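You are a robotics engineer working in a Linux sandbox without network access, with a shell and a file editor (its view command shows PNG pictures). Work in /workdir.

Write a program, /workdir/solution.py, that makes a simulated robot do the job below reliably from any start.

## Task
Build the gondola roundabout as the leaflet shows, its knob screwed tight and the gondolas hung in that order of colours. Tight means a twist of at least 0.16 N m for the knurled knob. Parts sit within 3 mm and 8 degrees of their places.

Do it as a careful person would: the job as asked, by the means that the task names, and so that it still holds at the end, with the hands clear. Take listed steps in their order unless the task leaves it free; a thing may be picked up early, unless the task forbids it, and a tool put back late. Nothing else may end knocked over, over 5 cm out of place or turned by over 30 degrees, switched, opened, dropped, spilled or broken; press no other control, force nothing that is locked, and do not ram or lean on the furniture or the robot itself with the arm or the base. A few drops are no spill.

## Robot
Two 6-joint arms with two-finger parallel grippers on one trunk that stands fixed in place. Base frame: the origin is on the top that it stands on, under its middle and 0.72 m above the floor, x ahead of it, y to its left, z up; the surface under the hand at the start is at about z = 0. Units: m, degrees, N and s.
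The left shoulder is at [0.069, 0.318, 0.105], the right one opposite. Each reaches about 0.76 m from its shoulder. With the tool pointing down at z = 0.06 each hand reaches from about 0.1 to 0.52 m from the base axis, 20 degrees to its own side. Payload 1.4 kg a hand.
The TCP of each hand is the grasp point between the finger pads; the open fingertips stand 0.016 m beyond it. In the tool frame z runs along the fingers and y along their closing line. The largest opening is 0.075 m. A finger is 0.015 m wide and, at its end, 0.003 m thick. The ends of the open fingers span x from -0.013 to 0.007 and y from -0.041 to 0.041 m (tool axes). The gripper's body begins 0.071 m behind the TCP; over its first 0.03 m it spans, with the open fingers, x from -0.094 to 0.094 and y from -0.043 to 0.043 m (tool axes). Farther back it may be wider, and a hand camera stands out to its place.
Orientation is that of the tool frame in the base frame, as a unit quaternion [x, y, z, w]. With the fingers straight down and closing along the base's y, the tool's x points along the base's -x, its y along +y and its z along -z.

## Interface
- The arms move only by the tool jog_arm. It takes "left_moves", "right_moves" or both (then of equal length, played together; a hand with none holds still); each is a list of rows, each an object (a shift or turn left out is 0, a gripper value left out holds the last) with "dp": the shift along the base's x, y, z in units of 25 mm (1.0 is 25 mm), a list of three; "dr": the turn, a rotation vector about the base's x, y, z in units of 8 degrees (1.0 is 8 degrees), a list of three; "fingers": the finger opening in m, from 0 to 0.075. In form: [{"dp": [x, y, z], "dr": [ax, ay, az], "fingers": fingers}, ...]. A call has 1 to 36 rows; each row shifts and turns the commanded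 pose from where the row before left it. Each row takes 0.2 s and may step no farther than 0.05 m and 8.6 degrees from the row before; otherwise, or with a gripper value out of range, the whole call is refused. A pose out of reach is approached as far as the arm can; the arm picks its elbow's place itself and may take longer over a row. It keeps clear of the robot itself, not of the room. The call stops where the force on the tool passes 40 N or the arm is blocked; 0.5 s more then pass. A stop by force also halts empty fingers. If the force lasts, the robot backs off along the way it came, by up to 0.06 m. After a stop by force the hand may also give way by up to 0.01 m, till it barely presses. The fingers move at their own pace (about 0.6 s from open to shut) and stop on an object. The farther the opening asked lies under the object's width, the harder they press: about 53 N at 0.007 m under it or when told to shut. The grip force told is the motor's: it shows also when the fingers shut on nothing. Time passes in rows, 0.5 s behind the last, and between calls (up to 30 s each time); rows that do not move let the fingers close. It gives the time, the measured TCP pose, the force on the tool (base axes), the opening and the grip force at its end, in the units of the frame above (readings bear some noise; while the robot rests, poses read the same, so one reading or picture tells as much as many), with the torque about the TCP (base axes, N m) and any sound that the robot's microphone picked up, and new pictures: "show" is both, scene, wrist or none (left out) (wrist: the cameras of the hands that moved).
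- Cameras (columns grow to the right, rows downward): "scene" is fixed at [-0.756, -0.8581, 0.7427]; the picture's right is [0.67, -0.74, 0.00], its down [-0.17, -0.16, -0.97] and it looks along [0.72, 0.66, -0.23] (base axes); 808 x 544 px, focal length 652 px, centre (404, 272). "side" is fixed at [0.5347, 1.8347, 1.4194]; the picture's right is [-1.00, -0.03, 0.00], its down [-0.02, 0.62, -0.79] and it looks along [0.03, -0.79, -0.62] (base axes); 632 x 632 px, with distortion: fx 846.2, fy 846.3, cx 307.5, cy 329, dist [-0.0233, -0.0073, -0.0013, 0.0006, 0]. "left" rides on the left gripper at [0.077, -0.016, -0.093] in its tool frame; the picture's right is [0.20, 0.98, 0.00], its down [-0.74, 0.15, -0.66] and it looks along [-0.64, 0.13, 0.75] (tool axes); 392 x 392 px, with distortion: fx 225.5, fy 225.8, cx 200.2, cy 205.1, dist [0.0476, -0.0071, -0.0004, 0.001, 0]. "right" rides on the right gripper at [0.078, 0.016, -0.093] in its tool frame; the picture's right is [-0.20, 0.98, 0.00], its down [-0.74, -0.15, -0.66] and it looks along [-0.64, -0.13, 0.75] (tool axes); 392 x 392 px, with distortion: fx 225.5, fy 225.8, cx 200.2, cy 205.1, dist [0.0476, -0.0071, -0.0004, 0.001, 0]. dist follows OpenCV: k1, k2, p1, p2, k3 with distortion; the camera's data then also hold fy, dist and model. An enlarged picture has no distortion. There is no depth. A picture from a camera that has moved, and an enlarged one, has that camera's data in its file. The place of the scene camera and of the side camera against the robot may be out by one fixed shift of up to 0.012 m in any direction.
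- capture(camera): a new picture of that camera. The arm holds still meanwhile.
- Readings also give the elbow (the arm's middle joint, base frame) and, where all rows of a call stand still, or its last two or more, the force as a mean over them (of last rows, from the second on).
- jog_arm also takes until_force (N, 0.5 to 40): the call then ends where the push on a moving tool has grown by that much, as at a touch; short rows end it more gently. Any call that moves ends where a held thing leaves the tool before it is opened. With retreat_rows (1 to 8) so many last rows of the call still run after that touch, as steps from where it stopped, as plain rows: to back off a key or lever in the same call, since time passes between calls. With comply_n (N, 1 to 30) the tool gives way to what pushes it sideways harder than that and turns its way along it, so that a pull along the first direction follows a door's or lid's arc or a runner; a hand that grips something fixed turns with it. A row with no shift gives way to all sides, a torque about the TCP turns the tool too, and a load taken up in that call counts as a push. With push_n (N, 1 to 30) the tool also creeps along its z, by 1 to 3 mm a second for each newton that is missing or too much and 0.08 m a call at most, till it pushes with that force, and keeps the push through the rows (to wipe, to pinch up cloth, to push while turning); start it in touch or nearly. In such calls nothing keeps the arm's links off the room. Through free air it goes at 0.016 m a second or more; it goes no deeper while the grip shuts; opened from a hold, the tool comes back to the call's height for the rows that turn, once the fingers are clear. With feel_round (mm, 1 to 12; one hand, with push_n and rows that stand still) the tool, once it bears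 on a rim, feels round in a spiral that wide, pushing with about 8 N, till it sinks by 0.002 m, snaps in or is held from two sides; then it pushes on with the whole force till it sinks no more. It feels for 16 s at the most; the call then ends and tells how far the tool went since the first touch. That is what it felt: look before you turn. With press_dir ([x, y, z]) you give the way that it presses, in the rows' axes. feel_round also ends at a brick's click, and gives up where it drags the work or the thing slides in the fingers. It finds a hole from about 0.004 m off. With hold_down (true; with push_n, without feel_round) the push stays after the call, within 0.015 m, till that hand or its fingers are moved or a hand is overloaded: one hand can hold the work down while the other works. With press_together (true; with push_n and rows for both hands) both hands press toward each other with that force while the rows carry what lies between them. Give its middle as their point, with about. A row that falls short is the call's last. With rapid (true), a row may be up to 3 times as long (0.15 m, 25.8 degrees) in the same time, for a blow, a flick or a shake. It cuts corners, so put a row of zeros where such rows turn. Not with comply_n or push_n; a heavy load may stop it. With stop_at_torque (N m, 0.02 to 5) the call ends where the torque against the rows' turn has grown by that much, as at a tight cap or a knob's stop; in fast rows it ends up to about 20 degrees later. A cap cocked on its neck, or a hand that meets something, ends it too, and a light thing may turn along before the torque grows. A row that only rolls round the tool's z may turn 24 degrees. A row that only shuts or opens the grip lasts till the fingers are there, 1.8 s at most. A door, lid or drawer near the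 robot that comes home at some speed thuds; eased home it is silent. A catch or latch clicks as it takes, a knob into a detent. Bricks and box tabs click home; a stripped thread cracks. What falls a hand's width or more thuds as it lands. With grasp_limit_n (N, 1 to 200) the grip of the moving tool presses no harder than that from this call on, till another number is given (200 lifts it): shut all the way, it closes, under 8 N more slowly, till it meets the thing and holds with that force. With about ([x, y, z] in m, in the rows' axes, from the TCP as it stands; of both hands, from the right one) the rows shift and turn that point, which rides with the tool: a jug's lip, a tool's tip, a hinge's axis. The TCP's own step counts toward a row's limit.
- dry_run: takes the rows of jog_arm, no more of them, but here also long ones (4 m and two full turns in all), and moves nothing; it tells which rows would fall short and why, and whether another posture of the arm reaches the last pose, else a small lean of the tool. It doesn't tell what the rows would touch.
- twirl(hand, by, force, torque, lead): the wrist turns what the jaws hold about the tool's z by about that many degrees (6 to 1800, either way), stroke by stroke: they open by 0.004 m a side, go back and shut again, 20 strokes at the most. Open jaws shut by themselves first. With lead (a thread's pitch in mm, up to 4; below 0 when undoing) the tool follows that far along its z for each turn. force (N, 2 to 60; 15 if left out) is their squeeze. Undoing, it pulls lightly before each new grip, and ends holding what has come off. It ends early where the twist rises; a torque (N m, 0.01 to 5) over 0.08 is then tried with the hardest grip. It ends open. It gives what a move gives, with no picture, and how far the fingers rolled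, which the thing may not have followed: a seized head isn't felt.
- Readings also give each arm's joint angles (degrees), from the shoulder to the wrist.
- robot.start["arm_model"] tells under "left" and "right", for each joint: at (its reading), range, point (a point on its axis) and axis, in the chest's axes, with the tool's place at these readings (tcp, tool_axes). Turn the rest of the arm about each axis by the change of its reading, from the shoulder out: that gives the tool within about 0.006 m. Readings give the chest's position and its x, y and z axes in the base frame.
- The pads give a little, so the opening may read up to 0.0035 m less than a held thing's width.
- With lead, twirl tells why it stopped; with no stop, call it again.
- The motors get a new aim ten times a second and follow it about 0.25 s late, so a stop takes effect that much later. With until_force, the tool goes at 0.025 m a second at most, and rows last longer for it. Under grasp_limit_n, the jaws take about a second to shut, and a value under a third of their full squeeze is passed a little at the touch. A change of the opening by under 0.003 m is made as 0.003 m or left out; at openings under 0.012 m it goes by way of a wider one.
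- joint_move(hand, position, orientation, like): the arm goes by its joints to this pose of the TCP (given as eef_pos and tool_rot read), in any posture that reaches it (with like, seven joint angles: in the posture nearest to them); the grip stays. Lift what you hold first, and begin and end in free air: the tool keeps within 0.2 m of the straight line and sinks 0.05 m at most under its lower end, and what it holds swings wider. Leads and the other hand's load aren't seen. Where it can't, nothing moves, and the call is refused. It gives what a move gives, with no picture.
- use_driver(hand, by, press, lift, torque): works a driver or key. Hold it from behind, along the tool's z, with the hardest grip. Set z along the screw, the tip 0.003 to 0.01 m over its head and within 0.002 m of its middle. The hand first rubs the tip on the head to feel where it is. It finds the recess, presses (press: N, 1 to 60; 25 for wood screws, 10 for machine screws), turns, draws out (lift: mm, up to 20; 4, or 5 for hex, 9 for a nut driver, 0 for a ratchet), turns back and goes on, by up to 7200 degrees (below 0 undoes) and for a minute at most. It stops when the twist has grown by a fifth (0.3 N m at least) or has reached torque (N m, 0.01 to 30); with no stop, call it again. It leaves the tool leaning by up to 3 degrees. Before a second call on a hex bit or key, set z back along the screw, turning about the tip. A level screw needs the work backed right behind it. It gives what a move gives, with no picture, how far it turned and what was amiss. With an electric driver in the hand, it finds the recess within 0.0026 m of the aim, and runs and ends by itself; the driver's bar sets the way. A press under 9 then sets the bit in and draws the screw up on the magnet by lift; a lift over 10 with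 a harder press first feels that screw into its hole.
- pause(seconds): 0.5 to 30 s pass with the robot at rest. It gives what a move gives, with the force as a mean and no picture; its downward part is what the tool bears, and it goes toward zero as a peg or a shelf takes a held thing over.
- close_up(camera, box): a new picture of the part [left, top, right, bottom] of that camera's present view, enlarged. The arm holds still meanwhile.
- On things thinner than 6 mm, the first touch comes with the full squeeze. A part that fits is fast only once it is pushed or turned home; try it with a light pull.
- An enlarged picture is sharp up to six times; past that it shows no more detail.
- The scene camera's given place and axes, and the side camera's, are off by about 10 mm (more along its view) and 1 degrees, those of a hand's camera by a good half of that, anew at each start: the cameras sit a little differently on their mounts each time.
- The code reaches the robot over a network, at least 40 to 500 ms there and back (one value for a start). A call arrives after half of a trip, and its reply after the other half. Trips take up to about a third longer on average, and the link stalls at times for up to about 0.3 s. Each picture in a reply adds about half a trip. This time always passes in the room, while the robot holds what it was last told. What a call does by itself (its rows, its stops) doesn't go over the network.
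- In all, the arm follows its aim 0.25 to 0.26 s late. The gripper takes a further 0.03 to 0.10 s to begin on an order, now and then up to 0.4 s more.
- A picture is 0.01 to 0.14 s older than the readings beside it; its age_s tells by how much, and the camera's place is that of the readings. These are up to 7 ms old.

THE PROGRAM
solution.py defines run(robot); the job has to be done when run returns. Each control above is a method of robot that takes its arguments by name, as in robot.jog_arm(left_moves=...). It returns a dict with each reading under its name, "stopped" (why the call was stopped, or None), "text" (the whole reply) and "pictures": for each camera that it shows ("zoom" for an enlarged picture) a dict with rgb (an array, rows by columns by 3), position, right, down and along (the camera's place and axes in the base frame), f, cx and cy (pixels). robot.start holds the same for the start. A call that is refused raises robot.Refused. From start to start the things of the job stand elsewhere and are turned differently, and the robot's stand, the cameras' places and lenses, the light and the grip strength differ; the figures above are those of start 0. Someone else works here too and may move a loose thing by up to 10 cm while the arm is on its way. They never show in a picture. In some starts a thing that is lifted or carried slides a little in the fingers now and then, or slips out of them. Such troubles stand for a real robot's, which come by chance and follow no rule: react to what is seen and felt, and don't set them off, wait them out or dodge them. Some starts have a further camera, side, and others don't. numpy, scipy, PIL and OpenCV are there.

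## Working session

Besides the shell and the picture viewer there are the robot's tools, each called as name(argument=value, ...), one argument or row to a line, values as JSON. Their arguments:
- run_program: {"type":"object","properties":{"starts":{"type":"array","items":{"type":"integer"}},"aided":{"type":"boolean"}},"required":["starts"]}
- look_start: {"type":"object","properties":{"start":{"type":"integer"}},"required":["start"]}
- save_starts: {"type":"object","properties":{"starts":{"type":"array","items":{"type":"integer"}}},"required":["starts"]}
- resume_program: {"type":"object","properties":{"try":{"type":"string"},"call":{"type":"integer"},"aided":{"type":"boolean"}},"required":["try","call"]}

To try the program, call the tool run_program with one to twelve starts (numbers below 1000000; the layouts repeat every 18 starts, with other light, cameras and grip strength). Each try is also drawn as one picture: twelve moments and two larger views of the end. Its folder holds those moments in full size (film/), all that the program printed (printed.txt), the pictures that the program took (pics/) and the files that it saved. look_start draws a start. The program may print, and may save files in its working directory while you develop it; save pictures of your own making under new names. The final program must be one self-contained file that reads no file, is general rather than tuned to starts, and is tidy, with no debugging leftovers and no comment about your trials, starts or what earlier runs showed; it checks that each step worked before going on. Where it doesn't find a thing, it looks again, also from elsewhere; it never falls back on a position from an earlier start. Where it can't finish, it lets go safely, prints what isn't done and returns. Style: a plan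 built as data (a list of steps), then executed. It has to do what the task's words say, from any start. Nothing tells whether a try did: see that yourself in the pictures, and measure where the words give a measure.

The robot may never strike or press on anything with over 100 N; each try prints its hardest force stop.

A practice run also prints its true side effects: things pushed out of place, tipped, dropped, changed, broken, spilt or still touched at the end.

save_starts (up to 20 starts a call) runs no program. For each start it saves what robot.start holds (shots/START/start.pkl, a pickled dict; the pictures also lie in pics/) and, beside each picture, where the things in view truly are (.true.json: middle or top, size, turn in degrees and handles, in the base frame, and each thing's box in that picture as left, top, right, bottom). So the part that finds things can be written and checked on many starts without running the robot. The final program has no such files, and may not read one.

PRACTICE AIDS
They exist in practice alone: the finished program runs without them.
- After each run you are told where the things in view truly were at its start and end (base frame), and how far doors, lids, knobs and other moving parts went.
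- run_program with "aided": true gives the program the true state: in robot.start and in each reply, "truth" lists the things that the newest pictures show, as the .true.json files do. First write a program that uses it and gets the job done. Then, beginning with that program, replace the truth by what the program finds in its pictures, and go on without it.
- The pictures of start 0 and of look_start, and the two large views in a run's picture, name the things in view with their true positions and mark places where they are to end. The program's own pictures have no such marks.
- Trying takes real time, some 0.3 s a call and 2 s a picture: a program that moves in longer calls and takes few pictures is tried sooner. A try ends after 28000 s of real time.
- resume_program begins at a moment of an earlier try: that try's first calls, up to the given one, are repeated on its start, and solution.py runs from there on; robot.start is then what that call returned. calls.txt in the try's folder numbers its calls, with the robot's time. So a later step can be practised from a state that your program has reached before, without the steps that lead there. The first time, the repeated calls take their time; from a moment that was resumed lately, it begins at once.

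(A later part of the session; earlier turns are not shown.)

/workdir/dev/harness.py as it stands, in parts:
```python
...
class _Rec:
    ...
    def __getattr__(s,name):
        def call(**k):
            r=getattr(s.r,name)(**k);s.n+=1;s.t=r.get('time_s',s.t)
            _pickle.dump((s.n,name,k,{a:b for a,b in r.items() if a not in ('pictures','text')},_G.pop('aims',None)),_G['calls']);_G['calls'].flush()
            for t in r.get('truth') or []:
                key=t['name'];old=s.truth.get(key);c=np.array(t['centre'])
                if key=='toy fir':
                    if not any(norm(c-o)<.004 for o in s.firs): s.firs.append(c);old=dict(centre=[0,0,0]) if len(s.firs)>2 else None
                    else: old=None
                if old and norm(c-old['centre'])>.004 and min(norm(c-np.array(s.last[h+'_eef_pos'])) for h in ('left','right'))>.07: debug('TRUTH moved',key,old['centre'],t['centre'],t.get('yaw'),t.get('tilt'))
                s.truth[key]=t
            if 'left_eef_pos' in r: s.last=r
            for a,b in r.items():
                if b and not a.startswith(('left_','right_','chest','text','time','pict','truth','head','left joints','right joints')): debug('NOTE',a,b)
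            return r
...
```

```bash
cd /workdir; cat dev/lg.sh; for s in 107 126 134 123 127; do echo == $s; grep -ah "FAILED\|TROUBLE\|RETRY\| lost \|gains\|NOTE" runs/042_start$s/log.txt | cut -c1-220; done
```

```text
#!/bin/bash
# lg.sh run lo hi : log lines
awk -v lo=$2 -v hi=$3 '{n=substr($1,2)+0} n>=lo&&n<=hi' /workdir/runs/$1/log.txt | grep -av "regain\|TRUTH\|NOTE head\|joints allow" | cut -c1-${4:-200}
== 107
[24 t50 c1] gains left 283141 [1.047 1.008 0.945]
[46 t99 c2] gains right 258082 [1.    1.012 0.989]
[80 t190 c8] gains left 3079 [1.022 1.005 0.972]
[80 t190 c8] gains right 3896 [0.971 1.006 1.023]
[362 t662 c36] NOTE stopped stopped in row 1 (left hand): the force on the tool passed its limit at 40 N (the readings are from after the stop); the commanded pose is now the measured one
[362 t662 c36] NOTE stops so far 1, the hardest at 40 N
[362 t662 c36] NOTE stopped in row 1 (left hand) the force on the tool passed its limit at 40 N (the readings are from after the stop); the commanded pose is now the measured one
[363 t662 c36] NOTE stops so far 1, the hardest at 40 N
[363 t662 c36] TROUBLE the left arm was stopped: stopped in row 1 (left hand): the force on the tool passed its limit at 40 N (the readings are from after the stop); the commanded pose is now the measured one
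[364 t664 c36] NOTE stops so far 1, the hardest at 40 N
[365 t665 c36] NOTE stops so far 1, the hardest at 40 N
[366 t670 c36] NOTE stops so far 1, the hardest at 40 N
[367 t671 c36] NOTE stops so far 1, the hardest at 40 N
[368 t671 c36] NOTE stops so far 1, the hardest at 40 N
[369 t679 c36] NOTE stops so far 1, the hardest at 40 N
[370 t680 c36] NOTE stops so far 1, the hardest at 40 N
[371 t681 c37] NOTE stops so far 1, the hardest at 40 N
[372 t683 c37] NOTE stops so far 1, the hardest at 40 N
[373 t689 c37] NOTE stops so far 1, the hardest at 40 N
[375 t690 c37] NOTE stops so far 1, the hardest at 40 N
[376 t692 c37] NOTE stops so far 1, the hardest at 40 N
[378 t693 c37] NOTE stops so far 1, the hardest at 40 N
[379 t698 c37] NOTE stops so far 1, the hardest at 40 N
[381 t699 c37] NOTE stops so far 1, the hardest at 40 N
[382 t702 c37] NOTE stops so far 1, the hardest at 40 N
[384 t703 c37] NOTE stops so far 1, the hardest at 40 N
[385 t708 c37] NOTE stops so far 1, the hardest at 40 N
[387 t709 c37] NOTE stops so far 1, the hardest at 40 N
[388 t712 c37] NOTE stops so far 1, the hardest at 40 N
[390 t712 c37] NOTE stops so far 1, the hardest at 40 N
[391 t720 c37] NOTE stops so far 1, the hardest at 40 N
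[392 t721 c37] NOTE stops so far 1, the hardest at 40 N
[394 t722 c37] NOTE stops so far 1, the hardest at 40 N
[395 t728 c37] NOTE stops so far 1, the hardest at 40 N
[396 t731 c37] NOTE stops so far 1, the hardest at 40 N
[398 t732 c37] NOTE stops so far 1, the hardest at 40 N
[399 t736 c37] NOTE stops so far 1, the hardest at 40 N
[400 t741 c37] NOTE stops so far 1, the hardest at 40 N
[402 t742 c37] NOTE stops so far 1, the hardest at 40 N
[403 t750 c37] NOTE stops so far 1, the hardest at 40 N
[404 t751 c37] NOTE stops so far 1, the hardest at 40 N
[406 t752 c38] NOTE stops so far 1, the hardest at 40 N
[407 t758 c38] NOTE stops so far 1, the hardest at 40 N
[408 t759 c38] NOTE stops so far 1, the hardest at 40 N
[409 t763 c38] NOTE stops so far 1, the hardest at 40 N
[411 t764 c38] NOTE stops so far 1, the hardest at 40 N
[412 t767 c38] NOTE stops so far 1, the hardest at 40 N
[414 t768 c38] NOTE stops so far 1, the hardest at 40 N
[415 t772 c38] NOTE stops so far 1, the hardest at 40 N
[417 t773 c38] NOTE stops so far 1, the hardest at 40 N
[418 t776 c38] NOTE stops so far 1, the hardest at 40 N
[419 t780 c38] NOTE stops so far 1, the hardest at 40 N
[421 t782 c38] NOTE stops so far 1, the hardest at 40 N
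[422 t788 c38] NOTE stops so far 1, the hardest at 40 N
[424 t789 c38] NOTE stops so far 1, the hardest at 40 N
[425 t794 c38] NOTE stops so far 1, the hardest at 40 N
[426 t796 c39] NOTE stops so far 1, the hardest at 40 N
[427 t797 c39] NOTE stops so far 1, the hardest at 40 N
[428 t800 c39] NOTE stops so far 1, the hardest at 40 N
[430 t803 c39] NOTE stops so far 1, the hardest at 40 N
[431 t804 c39] NOTE stops so far 1, the hardest at 40 N
[432 t805 c39] NOTE stops so far 1, the hardest at 40 N
[433 t806 c39] NOTE stops so far 1, the hardest at 40 N
[434 t808 c39] NOTE stops so far 1, the hardest at 40 N
[435 t809 c39] NOTE stops so far 1, the hardest at 40 N
[436 t812 c39] NOTE stops so far 1, the hardest at 40 N
[437 t816 c39] NOTE stops so far 1, the hardest at 40 N
[438 t816 c39] NOTE stops so far 1, the hardest at 40 N
[439 t824 c39] NOTE stops so far 1, the hardest at 40 N
[442 t827 c40] NOTE stops so far 1, the hardest at 40 N
[443 t828 c40] NOTE stops so far 1, the hardest at 40 N
[446 t830 c40] NOTE stops so far 1, the hardest at 40 N
[449 t835 c40] NOTE stops so far 1, the hardest at 40 N
[450 t836 c40] NOTE stops so far 1, the hardest at 40 N
[451 t837 c40] NOTE stops so far 1, the hardest at 40 N
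[452 t840 c40] NOTE stops so far 1, the hardest at 40 N
[453 t841 c40] NOTE stops so far 1, the hardest at 40 N
[454 t844 c40] NOTE stops so far 1, the hardest at 40 N
[456 t844 c40] NOTE stops so far 1, the hardest at 40 N
[457 t846 c40] NOTE stops so far 1, the hardest at 40 N
[458 t850 c40] NOTE stops so far 1, the hardest at 40 N
[460 t851 c41] NOTE stops so far 1, the hardest at 40 N
[461 t852 c41] NOTE stops so far 1, the hardest at 40 N
[462 t856 c41] NOTE stops so far 1, the hardest at 40 N
[463 t858 c41] NOTE stops so far 1, the hardest at 40 N
[465 t861 c41] NOTE stops so far 1, the hardest at 40 N
[466 t862 c41] NOTE stops so far 1, the hardest at 40 N
[467 t863 c41] NOTE stops so far 1, the hardest at 40 N
[468 t864 c41] NOTE stops so far 1, the hardest at 40 N
[469 t865 c41] NOTE stops so far 1, the hardest at 40 N
[470 t867 c41] NOTE stops so far 1, the hardest at 40 N
[471 t868 c41] NOTE stops so far 1, the hardest at 40 N
[472 t872 c41] NOTE stops so far 1, the hardest at 40 N
[473 t874 c41] NOTE stops so far 1, the hardest at 40 N
[474 t875 c41] NOTE stops so far 1, the hardest at 40 N
[475 t877 c41] NOTE stops so far 1, the hardest at 40 N
[478 t879 c42] NOTE stops so far 1, the hardest at 40 N
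[481 t882 c42] NOTE stops so far 1, the hardest at 40 N
[484 t886 c42] NOTE stops so far 1, the hardest at 40 N
[485 t888 c42] NOTE stops so far 1, the hardest at 40 N
[486 t888 c42] NOTE stops so far 1, the hardest at 40 N
[487 t892 c42] NOTE stops so far 1, the hardest at 40 N
[488 t893 c42] NOTE stops so far 1, the hardest at 40 N
[489 t895 c42] NOTE stops so far 1, the hardest at 40 N
[491 t896 c42] NOTE stops so far 1, the hardest at 40 N
[492 t900 c42] NOTE stops so far 1, the hardest at 40 N
[494 t902 c43] NOTE stops so far 1, the hardest at 40 N
[495 t902 c43] NOTE stops so far 1, the hardest at 40 N
[496 t910 c43] NOTE stops so far 1, the hardest at 40 N
[497 t911 c43] NOTE stops so far 1, the hardest at 40 N
[498 t912 c43] NOTE stops so far 1, the hardest at 40 N
[499 t918 c43] NOTE stops so far 1, the hardest at 40 N
[501 t921 c43] NOTE stops so far 1, the hardest at 40 N
[502 t922 c43] NOTE stops so far 1, the hardest at 40 N
[503 t923 c43] NOTE stops so far 1, the hardest at 40 N
[504 t925 c43] NOTE stops so far 1, the hardest at 40 N
[505 t926 c43] NOTE stops so far 1, the hardest at 40 N
[506 t927 c43] NOTE stops so far 1, the hardest at 40 N
[507 t928 c43] NOTE stops so far 1, the hardest at 40 N
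[508 t929 c43] NOTE stops so far 1, the hardest at 40 N
[509 t931 c43] NOTE stops so far 1, the hardest at 40 N
[510 t932 c43] NOTE stops so far 1, the hardest at 40 N
[511 t938 c43] NOTE stops so far 1, the hardest at 40 N
[512 t940 c43] NOTE stops so far 1, the hardest at 40 N
[513 t941 c43] NOTE stops so far 1, the hardest at 40 N
[514 t949 c43] NOTE stops so far 1, the hardest at 40 N
[517 t952 c44] NOTE stops so far 1, the hardest at 40 N
[520 t954 c44] NOTE stops so far 1, the hardest at 40 N
[523 t958 c44] NOTE stops so far 1, the hardest at 40 N
[524 t959 c44] NOTE stops so far 1, the hardest at 40 N
[525 t960 c44] NOTE stops so far 1, the hardest at 40 N
[526 t963 c44] NOTE stops so far 1, the hardest at 40 N
[527 t964 c44] NOTE stops so far 1, the hardest at 40 N
[528 t971 c44] NOTE stops so far 1, the hardest at 40 N
[530 t972 c44] NOTE stops so far 1, the hardest at 40 N
[531 t976 c44] NOTE stops so far 1, the hardest at 40 N
[533 t978 c45] NOTE stops so far 1, the hardest at 40 N
[534 t978 c45] NOTE stops so far 1, the hardest at 40 N
[535 t985 c45] NOTE stops so far 1, the hardest at 40 N
[536 t987 c46] NOTE stops so far 1, the hardest at 40 N
[537 t994 c46] NOTE stops so far 1, the hardest at 40 N
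[538 t996 c46] NOTE stops so far 1, the hardest at 40 N
[540 t999 c46] NOTE stops so far 1, the hardest at 40 N
[541 t1000 c46] NOTE stops so far 1, the hardest at 40 N
[542 t1001 c46] NOTE stops so far 1, the hardest at 40 N
[543 t1002 c46] NOTE stops so far 1, the hardest at 40 N
[544 t1006 c46] NOTE stops so far 1, the hardest at 40 N
[545 t1009 c46] NOTE stops so far 1, the hardest at 40 N
[546 t1010 c46] NOTE stops so far 1, the hardest at 40 N
[547 t1011 c46] NOTE stops so far 1, the hardest at 40 N
[548 t1013 c46] NOTE stops so far 1, the hardest at 40 N
[549 t1014 c46] NOTE stops so far 1, the hardest at 40 N
[550 t1015 c46] NOTE stops so far 1, the hardest at 40 N
[551 t1016 c46] NOTE stops so far 1, the hardest at 40 N
[552 t1020 c46] NOTE stops so far 1, the hardest at 40 N
[554 t1023 c46] NOTE stops so far 1, the hardest at 40 N
[555 t1024 c46] NOTE stops so far 1, the hardest at 40 N
[556 t1025 c46] NOTE stops so far 1, the hardest at 40 N
[557 t1026 c46] NOTE stops so far 1, the hardest at 40 N
[558 t1028 c46] NOTE stops so far 1, the hardest at 40 N
[559 t1029 c47] NOTE stops so far 1, the hardest at 40 N
[560 t1032 c47] NOTE stops so far 1, the hardest at 40 N
[561 t1037 c47] NOTE stops so far 1, the hardest at 40 N
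[562 t1038 c47] NOTE stops so far 1, the hardest at 40 N
[563 t1045 c47] NOTE stops so far 1, the hardest at 40 N
[566 t1048 c47] NOTE stops so far 1, the hardest at 40 N
[569 t1049 c47] NOTE stops so far 1, the hardest at 40 N
[570 t1050 c47] NOTE stops so far 1, the hardest at 40 N
[573 t1053 c47] NOTE stops so far 1, the hardest at 40 N
[576 t1056 c47] NOTE stops so far 1, the hardest at 40 N
[577 t1056 c47] NOTE stops so far 1, the hardest at 40 N
[578 t1058 c47] NOTE stops so far 1, the hardest at 40 N
[579 t1060 c47] NOTE stops so far 1, the hardest at 40 N
[580 t1061 c47] NOTE stops so far 1, the hardest at 40 N
[581 t1068 c47] NOTE stops so far 1, the hardest at 40 N
[582 t1070 c47] NOTE stops so far 1, the hardest at 40 N
[584 t1071 c47] NOTE stops so far 1, the hardest at 40 N
[585 t1073 c47] NOTE stops so far 1, the hardest at 40 N
[586 t1076 c47] NOTE stops so far 1, the hardest at 40 N
[588 t1078 c48] NOTE stops so far 1, the hardest at 40 N
[589 t1079 c48] NOTE stops so far 1, the hardest at 40 N
[590 t1086 c48] NOTE stops so far 1, the hardest at 40 N
[591 t1087 c48] NOTE stops so far 1, the hardest at 40 N
[592 t1091 c48] NOTE stops so far 1, the hardest at 40 N
[593 t1097 c48] NOTE stops so far 1, the hardest at 40 N
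[595 t1100 c48] NOTE stops so far 1, the hardest at 40 N
[596 t1101 c48] NOTE stops so far 1, the hardest at 40 N
[597 t1102 c48] NOTE stops so far 1, the hardest at 40 N
[598 t1103 c48] NOTE stops so far 1, the hardest at 40 N
[599 t1105 c48] NOTE stops so far 1, the hardest at 40 N
[600 t1106 c48] NOTE stops so far 1, the hardest at 40 N
[601 t1108 c48] NOTE stops so far 1, the hardest at 40 N
[602 t1110 c48] NOTE stops so far 1, the hardest at 40 N
[603 t1117 c49] NOTE stops so far 1, the hardest at 40 N
[604 t1118 c49] NOTE stops so far 1, the hardest at 40 N
[605 t1125 c49] NOTE stops so far 1, the hardest at 40 N
[606 t1126 c49] NOTE stops so far 1, the hardest at 40 N
[609 t1129 c49] NOTE stops so far 1, the hardest at 40 N
[610 t1130 c49] NOTE stops so far 1, the hardest at 40 N
[613 t1131 c49] NOTE stops so far 1, the hardest at 40 N
[614 t1132 c49] NOTE stops so far 1, the hardest at 40 N
[615 t1134 c49] NOTE stops so far 1, the hardest at 40 N
[616 t1135 c49] NOTE stops so far 1, the hardest at 40 N
[617 t1136 c49] NOTE stops so far 1, the hardest at 40 N
[618 t1137 c49] NOTE stops so far 1, the hardest at 40 N
[621 t1140 c49] NOTE stops so far 1, the hardest at 40 N
[624 t1142 c49] NOTE stops so far 1, the hardest at 40 N
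[625 t1143 c49] NOTE stops so far 1, the hardest at 40 N
[626 t1144 c49] NOTE stops so far 1, the hardest at 40 N
[627 t1146 c49] NOTE stops so far 1, the hardest at 40 N
[628 t1147 c49] NOTE stops so far 1, the hardest at 40 N
[629 t1149 c49] NOTE stops so far 1, the hardest at 40 N
[631 t1150 c49] NOTE stops so far 1, the hardest at 40 N
[632 t1158 c49] NOTE stops so far 1, the hardest at 40 N
[633 t1159 c49] NOTE stops so far 1, the hardest at 40 N
[635 t1161 c51] NOTE stops so far 1, the hardest at 40 N
[636 t1162 c51] NOTE stops so far 1, the hardest at 40 N
[637 t1167 c51] NOTE stops so far 1, the hardest at 40 N
[638 t1170 c51] NOTE stops so far 1, the hardest at 40 N
[639 t1171 c51] NOTE stops so far 1, the hardest at 40 N
[640 t1175 c51] NOTE stops so far 1, the hardest at 40 N
[641 t1177 c51] NOTE stops so far 1, the hardest at 40 N
[643 t1179 c52] NOTE stops so far 1, the hardest at 40 N
[644 t1180 c52] NOTE stops so far 1, the hardest at 40 N
[645 t1182 c52] NOTE stops so far 1, the hardest at 40 N
[646 t1183 c52] NOTE stops so far 1, the hardest at 40 N
[647 t1184 c52] NOTE stops so far 1, the hardest at 40 N
[648 t1185 c52] NOTE stops so far 1, the hardest at 40 N
[649 t1189 c52] NOTE stops so far 1, the hardest at 40 N
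[650 t1193 c52] NOTE stops so far 1, the hardest at 40 N
[651 t1194 c52] NOTE stops so far 1, the hardest at 40 N
[652 t1202 c52] NOTE stops so far 1, the hardest at 40 N
[653 t1203 c52] NOTE stops so far 1, the hardest at 40 N
[656 t1205 c52] NOTE stops so far 1, the hardest at 40 N
[657 t1206 c52] NOTE stops so far 1, the hardest at 40 N
[658 t1208 c52] NOTE stops so far 1, the hardest at 40 N
[659 t1209 c52] NOTE stops so far 1, the hardest at 40 N
[662 t1211 c52] NOTE stops so far 1, the hardest at 40 N
[665 t1212 c52] NOTE stops so far 1, the hardest at 40 N
[666 t1214 c52] NOTE stops so far 1, the hardest at 40 N
[669 t1216 c52] NOTE stops so far 1, the hardest at 40 N
[670 t1220 c52] NOTE stops so far 1, the hardest at 40 N
[671 t1220 c52] NOTE stops so far 1, the hardest at 40 N
[672 t1221 c52] NOTE stops so far 1, the hardest at 40 N
[673 t1225 c52] NOTE stops so far 1, the hardest at 40 N
[674 t1226 c53] NOTE stops so far 1, the hardest at 40 N
[675 t1229 c53] NOTE stops so far 1, the hardest at 40 N
[677 t1230 c53] NOTE stops so far 1, the hardest at 40 N
[678 t1238 c53] NOTE stops so far 1, the hardest at 40 N
[679 t1239 c53] NOTE stops so far 1, the hardest at 40 N
[681 t1240 c53] NOTE stops so far 1, the hardest at 40 N
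[682 t1241 c53] NOTE stops so far 1, the hardest at 40 N
[683 t1243 c53] NOTE stops so far 1, the hardest at 40 N
[685 t1245 c53] NOTE stops so far 1, the hardest at 40 N
[686 t1248 c53] NOTE stops so far 1, the hardest at 40 N
< truncated lines 261-582 >
...t1910 c75] NOTE stops so far 1, the hardest at 40 N
[1072 t1912 c75] NOTE stops so far 1, the hardest at 40 N
[1075 t1914 c75] NOTE stops so far 1, the hardest at 40 N
[1076 t1915 c75] NOTE stops so far 1, the hardest at 40 N
[1077 t1916 c75] NOTE stops so far 1, the hardest at 40 N
[1078 t1917 c75] NOTE stops so far 1, the hardest at 40 N
[1079 t1923 c75] NOTE stops so far 1, the hardest at 40 N
[1081 t1924 c75] NOTE stops so far 1, the hardest at 40 N
[1082 t1928 c75] NOTE stops so far 1, the hardest at 40 N
[1084 t1931 c78] NOTE stops so far 1, the hardest at 40 N
[1085 t1932 c78] NOTE stops so far 1, the hardest at 40 N
[1086 t1937 c78] NOTE stops so far 1, the hardest at 40 N
[1088 t1940 c78] NOTE stops so far 1, the hardest at 40 N
[1089 t1941 c78] NOTE stops so far 1, the hardest at 40 N
[1090 t1942 c78] NOTE stops so far 1, the hardest at 40 N
[1091 t1943 c78] NOTE stops so far 1, the hardest at 40 N
[1092 t1945 c78] NOTE stops so far 1, the hardest at 40 N
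[1093 t1946 c78] NOTE stops so far 1, the hardest at 40 N
[1094 t1947 c78] NOTE stops so far 1, the hardest at 40 N
[1095 t1948 c78] NOTE stops so far 1, the hardest at 40 N
[1096 t1951 c78] NOTE stops so far 1, the hardest at 40 N
[1097 t1954 c78] NOTE stops so far 1, the hardest at 40 N
[1098 t1954 c78] NOTE stops so far 1, the hardest at 40 N
[1099 t1957 c78] NOTE stops so far 1, the hardest at 40 N
[1102 t1961 c80] NOTE stops so far 1, the hardest at 40 N
[1105 t1963 c80] NOTE stops so far 1, the hardest at 40 N
[1108 t1966 c80] NOTE stops so far 1, the hardest at 40 N
[1111 t1968 c80] NOTE stops so far 1, the hardest at 40 N
[1114 t1969 c81] NOTE stops so far 1, the hardest at 40 N
[1115 t1970 c81] NOTE stops so far 1, the hardest at 40 N
[1116 t1971 c81] NOTE stops so far 1, the hardest at 40 N
[1117 t1972 c81] NOTE stops so far 1, the hardest at 40 N
[1118 t1980 c81] NOTE stops so far 1, the hardest at 40 N
[1120 t1981 c81] NOTE stops so far 1, the hardest at 40 N
[1121 t1982 c81] NOTE stops so far 1, the hardest at 40 N
[1122 t1985 c81] NOTE stops so far 1, the hardest at 40 N
[1124 t1988 c83] NOTE stops so far 1, the hardest at 40 N
[1125 t1989 c83] NOTE stops so far 1, the hardest at 40 N
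[1126 t1995 c83] NOTE stops so far 1, the hardest at 40 N
[1128 t1997 c83] NOTE stops so far 1, the hardest at 40 N
[1129 t1998 c83] NOTE stops so far 1, the hardest at 40 N
[1130 t2000 c83] NOTE stops so far 1, the hardest at 40 N
[1131 t2000 c83] NOTE stops so far 1, the hardest at 40 N
[1132 t2002 c83] NOTE stops so far 1, the hardest at 40 N
[1133 t2003 c83] NOTE stops so far 1, the hardest at 40 N
[1134 t2005 c83] NOTE stops so far 1, the hardest at 40 N
[1135 t2009 c83] NOTE stops so far 1, the hardest at 40 N
[1136 t2010 c83] NOTE stops so far 1, the hardest at 40 N
[1137 t2012 c83] NOTE stops so far 1, the hardest at 40 N
[1138 t2016 c83] NOTE stops so far 1, the hardest at 40 N
[1141 t2020 c85] NOTE stops so far 1, the hardest at 40 N
[1144 t2021 c85] NOTE stops so far 1, the hardest at 40 N
[1147 t2024 c86] NOTE stops so far 1, the hardest at 40 N
[1150 t2026 c86] NOTE stops so far 1, the hardest at 40 N
[1153 t2028 c86] NOTE stops so far 1, the hardest at 40 N
[1156 t2030 c86] NOTE stops so far 1, the hardest at 40 N
[1157 t2031 c86] NOTE stops so far 1, the hardest at 40 N
[1158 t2032 c86] NOTE stops so far 1, the hardest at 40 N
[1159 t2033 c86] NOTE stops so far 1, the hardest at 40 N
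[1160 t2034 c86] NOTE stops so far 1, the hardest at 40 N
[1161 t2042 c86] NOTE stops so far 1, the hardest at 40 N
[1162 t2044 c86] NOTE stops so far 1, the hardest at 40 N
[1164 t2045 c86] NOTE stops so far 1, the hardest at 40 N
[1165 t2046 c86] NOTE stops so far 1, the hardest at 40 N
[1166 t2050 c86] NOTE stops so far 1, the hardest at 40 N
[1168 t2054 c89] NOTE stops so far 1, the hardest at 40 N
[1169 t2055 c89] NOTE stops so far 1, the hardest at 40 N
[1170 t2058 c89] NOTE stops so far 1, the hardest at 40 N
[1172 t2061 c89] NOTE stops so far 1, the hardest at 40 N
[1173 t2062 c89] NOTE stops so far 1, the hardest at 40 N
[1174 t2063 c89] NOTE stops so far 1, the hardest at 40 N
[1175 t2064 c89] NOTE stops so far 1, the hardest at 40 N
[1176 t2066 c89] NOTE stops so far 1, the hardest at 40 N
[1177 t2067 c89] NOTE stops so far 1, the hardest at 40 N
[1178 t2069 c89] NOTE stops so far 1, the hardest at 40 N
[1179 t2071 c89] NOTE stops so far 1, the hardest at 40 N
[1180 t2072 c89] NOTE stops so far 1, the hardest at 40 N
[1181 t2079 c89] NOTE stops so far 1, the hardest at 40 N
[1182 t2081 c89] NOTE stops so far 1, the hardest at 40 N
[1185 t2085 c91] NOTE stops so far 1, the hardest at 40 N
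[1186 t2086 c91] NOTE stops so far 1, the hardest at 40 N
[1187 t2087 c91] NOTE stops so far 1, the hardest at 40 N
[1188 t2089 c91] NOTE stops so far 1, the hardest at 40 N
[1191 t2091 c91] NOTE stops so far 1, the hardest at 40 N
[1194 t2093 c91] NOTE stops so far 1, the hardest at 40 N
[1197 t2097 c93] NOTE stops so far 1, the hardest at 40 N
[1200 t2098 c93] NOTE stops so far 1, the hardest at 40 N
[1201 t2099 c93] NOTE stops so far 1, the hardest at 40 N
[1202 t2101 c93] NOTE stops so far 1, the hardest at 40 N
[1203 t2102 c93] NOTE stops so far 1, the hardest at 40 N
[1204 t2109 c93] NOTE stops so far 1, the hardest at 40 N
[1205 t2110 c93] NOTE stops so far 1, the hardest at 40 N
[1207 t2111 c94] NOTE stops so far 1, the hardest at 40 N
[1208 t2116 c94] NOTE stops so far 1, the hardest at 40 N
[1210 t2120 c97] NOTE stops so far 1, the hardest at 40 N
[1211 t2121 c97] NOTE stops so far 1, the hardest at 40 N
[1212 t2127 c97] NOTE stops so far 1, the hardest at 40 N
[1213 t2128 c97] NOTE stops so far 1, the hardest at 40 N
[1214 t2131 c97] NOTE stops so far 1, the hardest at 40 N
[1215 t2135 c97] NOTE stops so far 1, the hardest at 40 N
[1217 t2137 c97] NOTE stops so far 1, the hardest at 40 N
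[1218 t2138 c97] NOTE stops so far 1, the hardest at 40 N
[1219 t2139 c97] NOTE stops so far 1, the hardest at 40 N
[1220 t2141 c97] NOTE stops so far 1, the hardest at 40 N
[1221 t2142 c98] NOTE stops so far 1, the hardest at 40 N
[1222 t2145 c98] NOTE stops so far 1, the hardest at 40 N
[1223 t2148 c98] NOTE stops so far 1, the hardest at 40 N
[1224 t2149 c98] NOTE stops so far 1, the hardest at 40 N
[1225 t2150 c98] NOTE stops so far 1, the hardest at 40 N
[1226 t2158 c98] NOTE stops so far 1, the hardest at 40 N
[1227 t2159 c98] NOTE stops so far 1, the hardest at 40 N
[1230 t2162 c99] NOTE stops so far 1, the hardest at 40 N
[1231 t2164 c99] NOTE stops so far 1, the hardest at 40 N
[1232 t2165 c99] NOTE stops so far 1, the hardest at 40 N
[1233 t2166 c99] NOTE stops so far 1, the hardest at 40 N
[1234 t2168 c99] NOTE stops so far 1, the hardest at 40 N
[1235 t2169 c99] NOTE stops so far 1, the hardest at 40 N
[1236 t2170 c99] NOTE stops so far 1, the hardest at 40 N
[1239 t2172 c100] NOTE stops so far 1, the hardest at 40 N
[1242 t2174 c100] NOTE stops so far 1, the hardest at 40 N
[1245 t2176 c100] NOTE stops so far 1, the hardest at 40 N
[1248 t2178 c100] NOTE stops so far 1, the hardest at 40 N
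[1251 t2180 c100] NOTE stops so far 1, the hardest at 40 N
[1252 t2181 c100] NOTE stops so far 1, the hardest at 40 N
[1253 t2182 c100] NOTE stops so far 1, the hardest at 40 N
[1254 t2183 c100] NOTE stops so far 1, the hardest at 40 N
[1255 t2191 c100] NOTE stops so far 1, the hardest at 40 N
[1256 t2192 c100] NOTE stops so far 1, the hardest at 40 N
[1258 t2193 c100] NOTE stops so far 1, the hardest at 40 N
[1259 t2197 c100] NOTE stops so far 1, the hardest at 40 N
[1261 t2199 c102] NOTE stops so far 1, the hardest at 40 N
[1262 t2203 c102] NOTE stops so far 1, the hardest at 40 N
[1264 t2204 c102] NOTE stops so far 1, the hardest at 40 N
[1265 t2206 c102] NOTE stops so far 1, the hardest at 40 N
[1266 t2208 c102] NOTE stops so far 1, the hardest at 40 N
[1268 t2209 c102] NOTE stops so far 1, the hardest at 40 N
[1269 t2213 c102] NOTE stops so far 1, the hardest at 40 N
[1271 t2214 c102] NOTE stops so far 1, the hardest at 40 N
[1272 t2219 c102] NOTE stops so far 1, the hardest at 40 N
[1274 t2220 c103] NOTE stops so far 1, the hardest at 40 N
[1275 t2224 c103] NOTE stops so far 1, the hardest at 40 N
[1276 t2228 c103] NOTE stops so far 1, the hardest at 40 N
[1278 t2229 c103] NOTE stops so far 1, the hardest at 40 N
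[1279 t2232 c103] NOTE stops so far 1, the hardest at 40 N
[1281 t2233 c103] NOTE stops so far 1, the hardest at 40 N
[1282 t2237 c103] NOTE stops so far 1, the hardest at 40 N
[1284 t2238 c103] NOTE stops so far 1, the hardest at 40 N
[1285 t2240 c103] NOTE stops so far 1, the hardest at 40 N
[1286 t2243 c103] NOTE stops so far 1, the hardest at 40 N
[1288 t2244 c104] NOTE stops so far 1, the hardest at 40 N
[1289 t2248 c104] NOTE stops so far 1, the hardest at 40 N
[1291 t2248 c104] NOTE stops so far 1, the hardest at 40 N
[1292 t2252 c104] NOTE stops so far 1, the hardest at 40 N
[1294 t2254 c105] NOTE stops so far 1, the hardest at 40 N
[1295 t2259 c105] NOTE stops so far 1, the hardest at 40 N
[1297 t2260 c105] NOTE stops so far 1, the hardest at 40 N
[1298 t2266 c105] NOTE stops so far 1, the hardest at 40 N
[1300 t2269 c107] NOTE stops so far 1, the hardest at 40 N
[1301 t2273 c107] NOTE stops so far 1, the hardest at 40 N
[1303 t2274 c107] NOTE stops so far 1, the hardest at 40 N
[1304 t2276 c107] NOTE stops so far 1, the hardest at 40 N
[1306 t2279 c109] NOTE stops so far 1, the hardest at 40 N
[1307 t2281 c109] NOTE stops so far 1, the hardest at 40 N
[1308 t2288 c109] NOTE stops so far 1, the hardest at 40 N
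[1310 t2290 c109] NOTE stops so far 1, the hardest at 40 N
[1311 t2292 c109] NOTE stops so far 1, the hardest at 40 N
[1313 t2295 c111] NOTE stops so far 1, the hardest at 40 N
[1314 t2297 c111] NOTE stops so far 1, the hardest at 40 N
[1315 t2299 c111] NOTE stops so far 1, the hardest at 40 N
[1317 t2300 c111] NOTE stops so far 1, the hardest at 40 N
[1318 t2304 c111] NOTE stops so far 1, the hardest at 40 N
[1320 t2307 c113] NOTE stops so far 1, the hardest at 40 N
[1321 t2311 c113] NOTE stops so far 1, the hardest at 40 N
[1322 t2312 c113] NOTE stops so far 1, the hardest at 40 N
[1323 t2313 c113] NOTE stops so far 1, the hardest at 40 N
[1324 t2320 c113] NOTE stops so far 1, the hardest at 40 N
[1325 t2321 c113] NOTE stops so far 1, the hardest at 40 N
== 126
[24 t55 c1] gains left 281112 [1.038 1.001 0.96 ]
[44 t101 c2] gains right 262480 [1.032 0.994 0.974]
[79 t193 c8] gains left 3002 [1.01  0.999 0.992]
[79 t193 c8] gains right 3954 [0.983 0.991 1.025]
[396 t799 c35] NOTE stopped stopped in row 6 (left hand): the held thing left the tool; the commanded pose is now the measured one
[396 t799 c35] NOTE stopped in row 6 (left hand) the held thing left the tool; the commanded pose is now the measured one
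[396 t799 c35] lost stopped in row 6 (left hand): the held thing left the tool; the commanded pose is now the measured one 0.0 [0.239 0.529 0.083]
[397 t800 c35] TROUBLE the long sleeve slipped out of the left hand
[473 t980 c40] NOTE stopped stopped in row 10 (left hand): the held thing left the tool; the commanded pose is now the measured one
[473 t980 c40] NOTE heard thud
[473 t980 c40] NOTE stopped in row 10 (left hand) the held thing left the tool; the commanded pose is now the measured one
[473 t980 c40] lost stopped in row 10 (left hand): the held thing left the tool; the commanded pose is now the measured one 0.0 [0.275 0.485 0.273]
[474 t981 c40] TROUBLE the long sleeve slipped out of the left hand
[997 t2058 c62] NOTE stopped stopped in row 6 (left hand): the torque grew by the amount asked; the commanded pose is now the measured one
[997 t2058 c62] NOTE stopped in row 6 (left hand) the torque grew by the amount asked; the commanded pose is now the measured one
[1178 t2407 c89] TROUBLE the purple gondola is not where it should be
[1251 t2589 c95] TROUBLE the base was not found
== 134
[24 t50 c1] gains left 281214 [0.966 0.996 1.037]
[44 t92 c2] gains right 262757 [0.975 0.988 1.038]
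[80 t179 c8] gains left 3724 [0.944 0.997 1.059]
[80 t179 c8] gains right 3952 [0.971 0.991 1.037]
[182 t368 c31] RETRY the blue flag does not go in
[871 t1545 c58] NOTE stopped stopped in row 7 (left hand): the torque grew by the amount asked; the commanded pose is now the measured one
[871 t1545 c58] NOTE stopped in row 7 (left hand) the torque grew by the amount asked; the commanded pose is now the measured one
[960 t1661 c63] RETRY the blue flag does not go in
[1440 t2368 c119] RETRY the orange gondola does not go into its fork
== 123
[25 t58 c2] gains left 273485 [0.958 0.998 1.044]
[46 t102 c2] gains right 260801 [0.976 1.001 1.023]
[82 t194 c8] gains left 3698 [0.979 0.999 1.022]
[82 t194 c8] gains right 3851 [0.952 1.004 1.045]
[600 t1100 c47] TROUBLE the knob is not where it should be
== 127
[24 t50 c1] gains left 283172 [0.994 0.995 1.011]
[46 t100 c2] gains right 259306 [0.926 1.004 1.069]
[81 t181 c8] gains left 2923 [0.967 0.998 1.034]
[81 t181 c8] gains right 3482 [0.937 1.008 1.055]
[960 t1624 c63] NOTE stopped stopped in row 7 (left hand): the torque grew by the amount asked; the commanded pose is now the measured one
[960 t1624 c63] NOTE stopped in row 7 (left hand) the torque grew by the amount asked; the commanded pose is now the measured one
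[1102 t1876 c89] NOTE stopped stopped in row 8 (left hand): the held thing left the tool; the commanded pose is now the measured one
[1102 t1876 c89] NOTE stopped in row 8 (left hand) the held thing left the tool; the commanded pose is now the measured one
[1102 t1876 c89] lost stopped in row 8 (left hand): the held thing left the tool; the commanded pose is now the measured one 0.0 [0.245 0.334 0.172]
[1103 t1876 c89] TROUBLE the red gondola slipped out of the left hand
[1314 t2284 c140] NOTE stopped stopped in row 6 (left hand): the held thing left the tool; the commanded pose is now the measured one
[1314 t2284 c140] NOTE heard thud
[1314 t2284 c140] NOTE stopped in row 6 (left hand) the held thing left the tool; the commanded pose is now the measured one
[1314 t2284 c140] lost stopped in row 6 (left hand): the held thing left the tool; the commanded pose is now the measured one 0.0 [0.461 0.336 0.193]
[1315 t2285 c140] TROUBLE the orange gondola slipped out of the left hand
[1440 t2527 c157] NOTE stopped stopped in row 6 (left hand): the held thing left the tool; the commanded pose is now the measured one
[1440 t2527 c157] NOTE stopped in row 6 (left hand) the held thing left the tool; the commanded pose is now the measured one
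[1440 t2527 c157] lost stopped in row 6 (left hand): the held thing left the tool; the commanded pose is now the measured one 0.0 [ 0.319 -0.129  0.118]
[1441 t2528 c157] NOTE stopped stopped (left hand): the held thing left the tool; the commanded pose is now the measured one
[1441 t2528 c157] NOTE stopped (left hand) the held thing left the tool; the commanded pose is now the measured one
[1441 t2528 c157] TROUBLE the green gondola slipped out of the left hand
```

View /workdir/runs/042_start131/film.png

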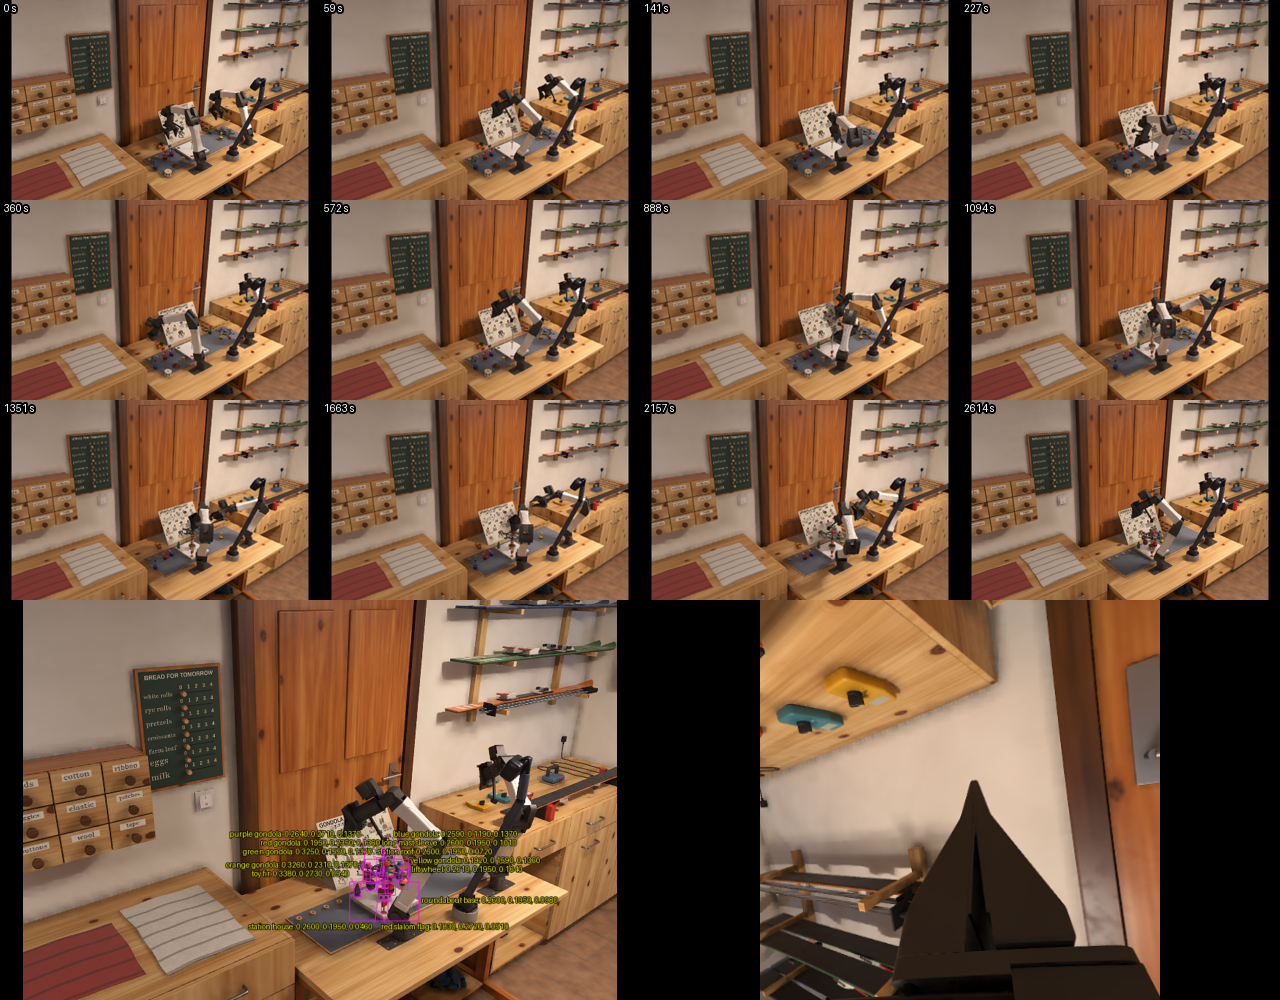

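```bash
cd /workdir && sed -i "s/'truth','head','left joints'/'truth','head','stops so','stopped ','left joints'/" dev/harness.py && sed -i 's/joints allow"/joints allow\\|stops so far"/' dev/lg.sh && dev/lg.sh 042_start107 345 363 200; echo; dev/lg.sh 042_start126 1170 1300 170 | head -50
```

```text
[352 t646 c35] inspect house 0.558 0.835 0.51 [ 0.  0. -0.] [np.float64(-0.34), np.float64(-0.35)]
[352 t646 c35]   off [-0.457  0.501 -0.139] [ 0.103 -0.31  -0.001]
[352 t646 c35] ===== SlideOnMast(name='roof', height=51, yaw=0) 0
[352 t646 c36] carry roof left grip 0 tilt 42 cost 2.379 0.757 (array([0.305, 0.347, 0.151]), array([ 0.005, -0.001,  1.   ]))
[357 t655 c36] sight roof 0.835 0.855 0.968 1.02 [-0.95, 1.07, -0.41] mm [0.08, 0.45, 0.0] deg
[358 t657 c36] down [0.09, 1.48, 1.93] mm [0.38, -0.25, -0.0] deg 0.035
[362 t662 c36] NOTE stopped stopped in row 1 (left hand): the force on the tool passed its limit at 40 N (the readings are from after the stop); the commanded pose is now the measured one
[362 t662 c36] NOTE stopped in row 1 (left hand) the force on the tool passed its limit at 40 N (the readings are from after the stop); the commanded pose is now the measured one
[362 t662 c36] hindered stopped in row 1 (left hand): the force on the tool passed its limit at 40 N (the readings are from after the stop); the commanded pose is now the measured one None 0.001
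[363 t662 c36] TROUBLE the left arm was stopped: stopped in row 1 (left hand): the force on the tool passed its limit at 40 N (the readings are from after the stop); the commanded pose is now the meas
[363 t662 c36] ===== SlideOnMast(name='roof', height=51, yaw=0) 1

[1173 t2394 c86] inspect red gondola 0.722 0.525 0.843 [-1.3 -0.2  0.2] [np.float64(-0.55), np.float64(-0.33)]
[1173 t2394 c86]   off [-0.786  1.038 -0.585] [-1.322 -0.386 -0.238]
[1173 t2394 c86] ===== Hang(name='purple gondola', fork=3) 0
[1173 t2394 c89] carry purple gondola left grip 1 tilt 126 cost 13.173 2.157 (array([0.228, 0.002, 0.026]), array([0.866, 0.5  , 0.   ]))
[1178 t2407 c89] sight purple gondola 0.074 0.233 0.088 1.155 [-4.57, -1.2, -1.39] mm [0.04, 0.09, 1.66] deg
[1178 t2407 c89] TROUBLE the purple gondola is not where it should be
[1178 t2407 c89] ===== Hang(name='purple gondola', fork=3) 1
[1251 t2589 c94] stock base 0.0 [0.0, 0.0, -0.0] mm [0.0, 0.0, 0.0] deg
[1251 t2589 c95] TROUBLE the base was not found
[1251 t2589 c95] ===== Hang(name='purple gondola', fork=3) 2
```

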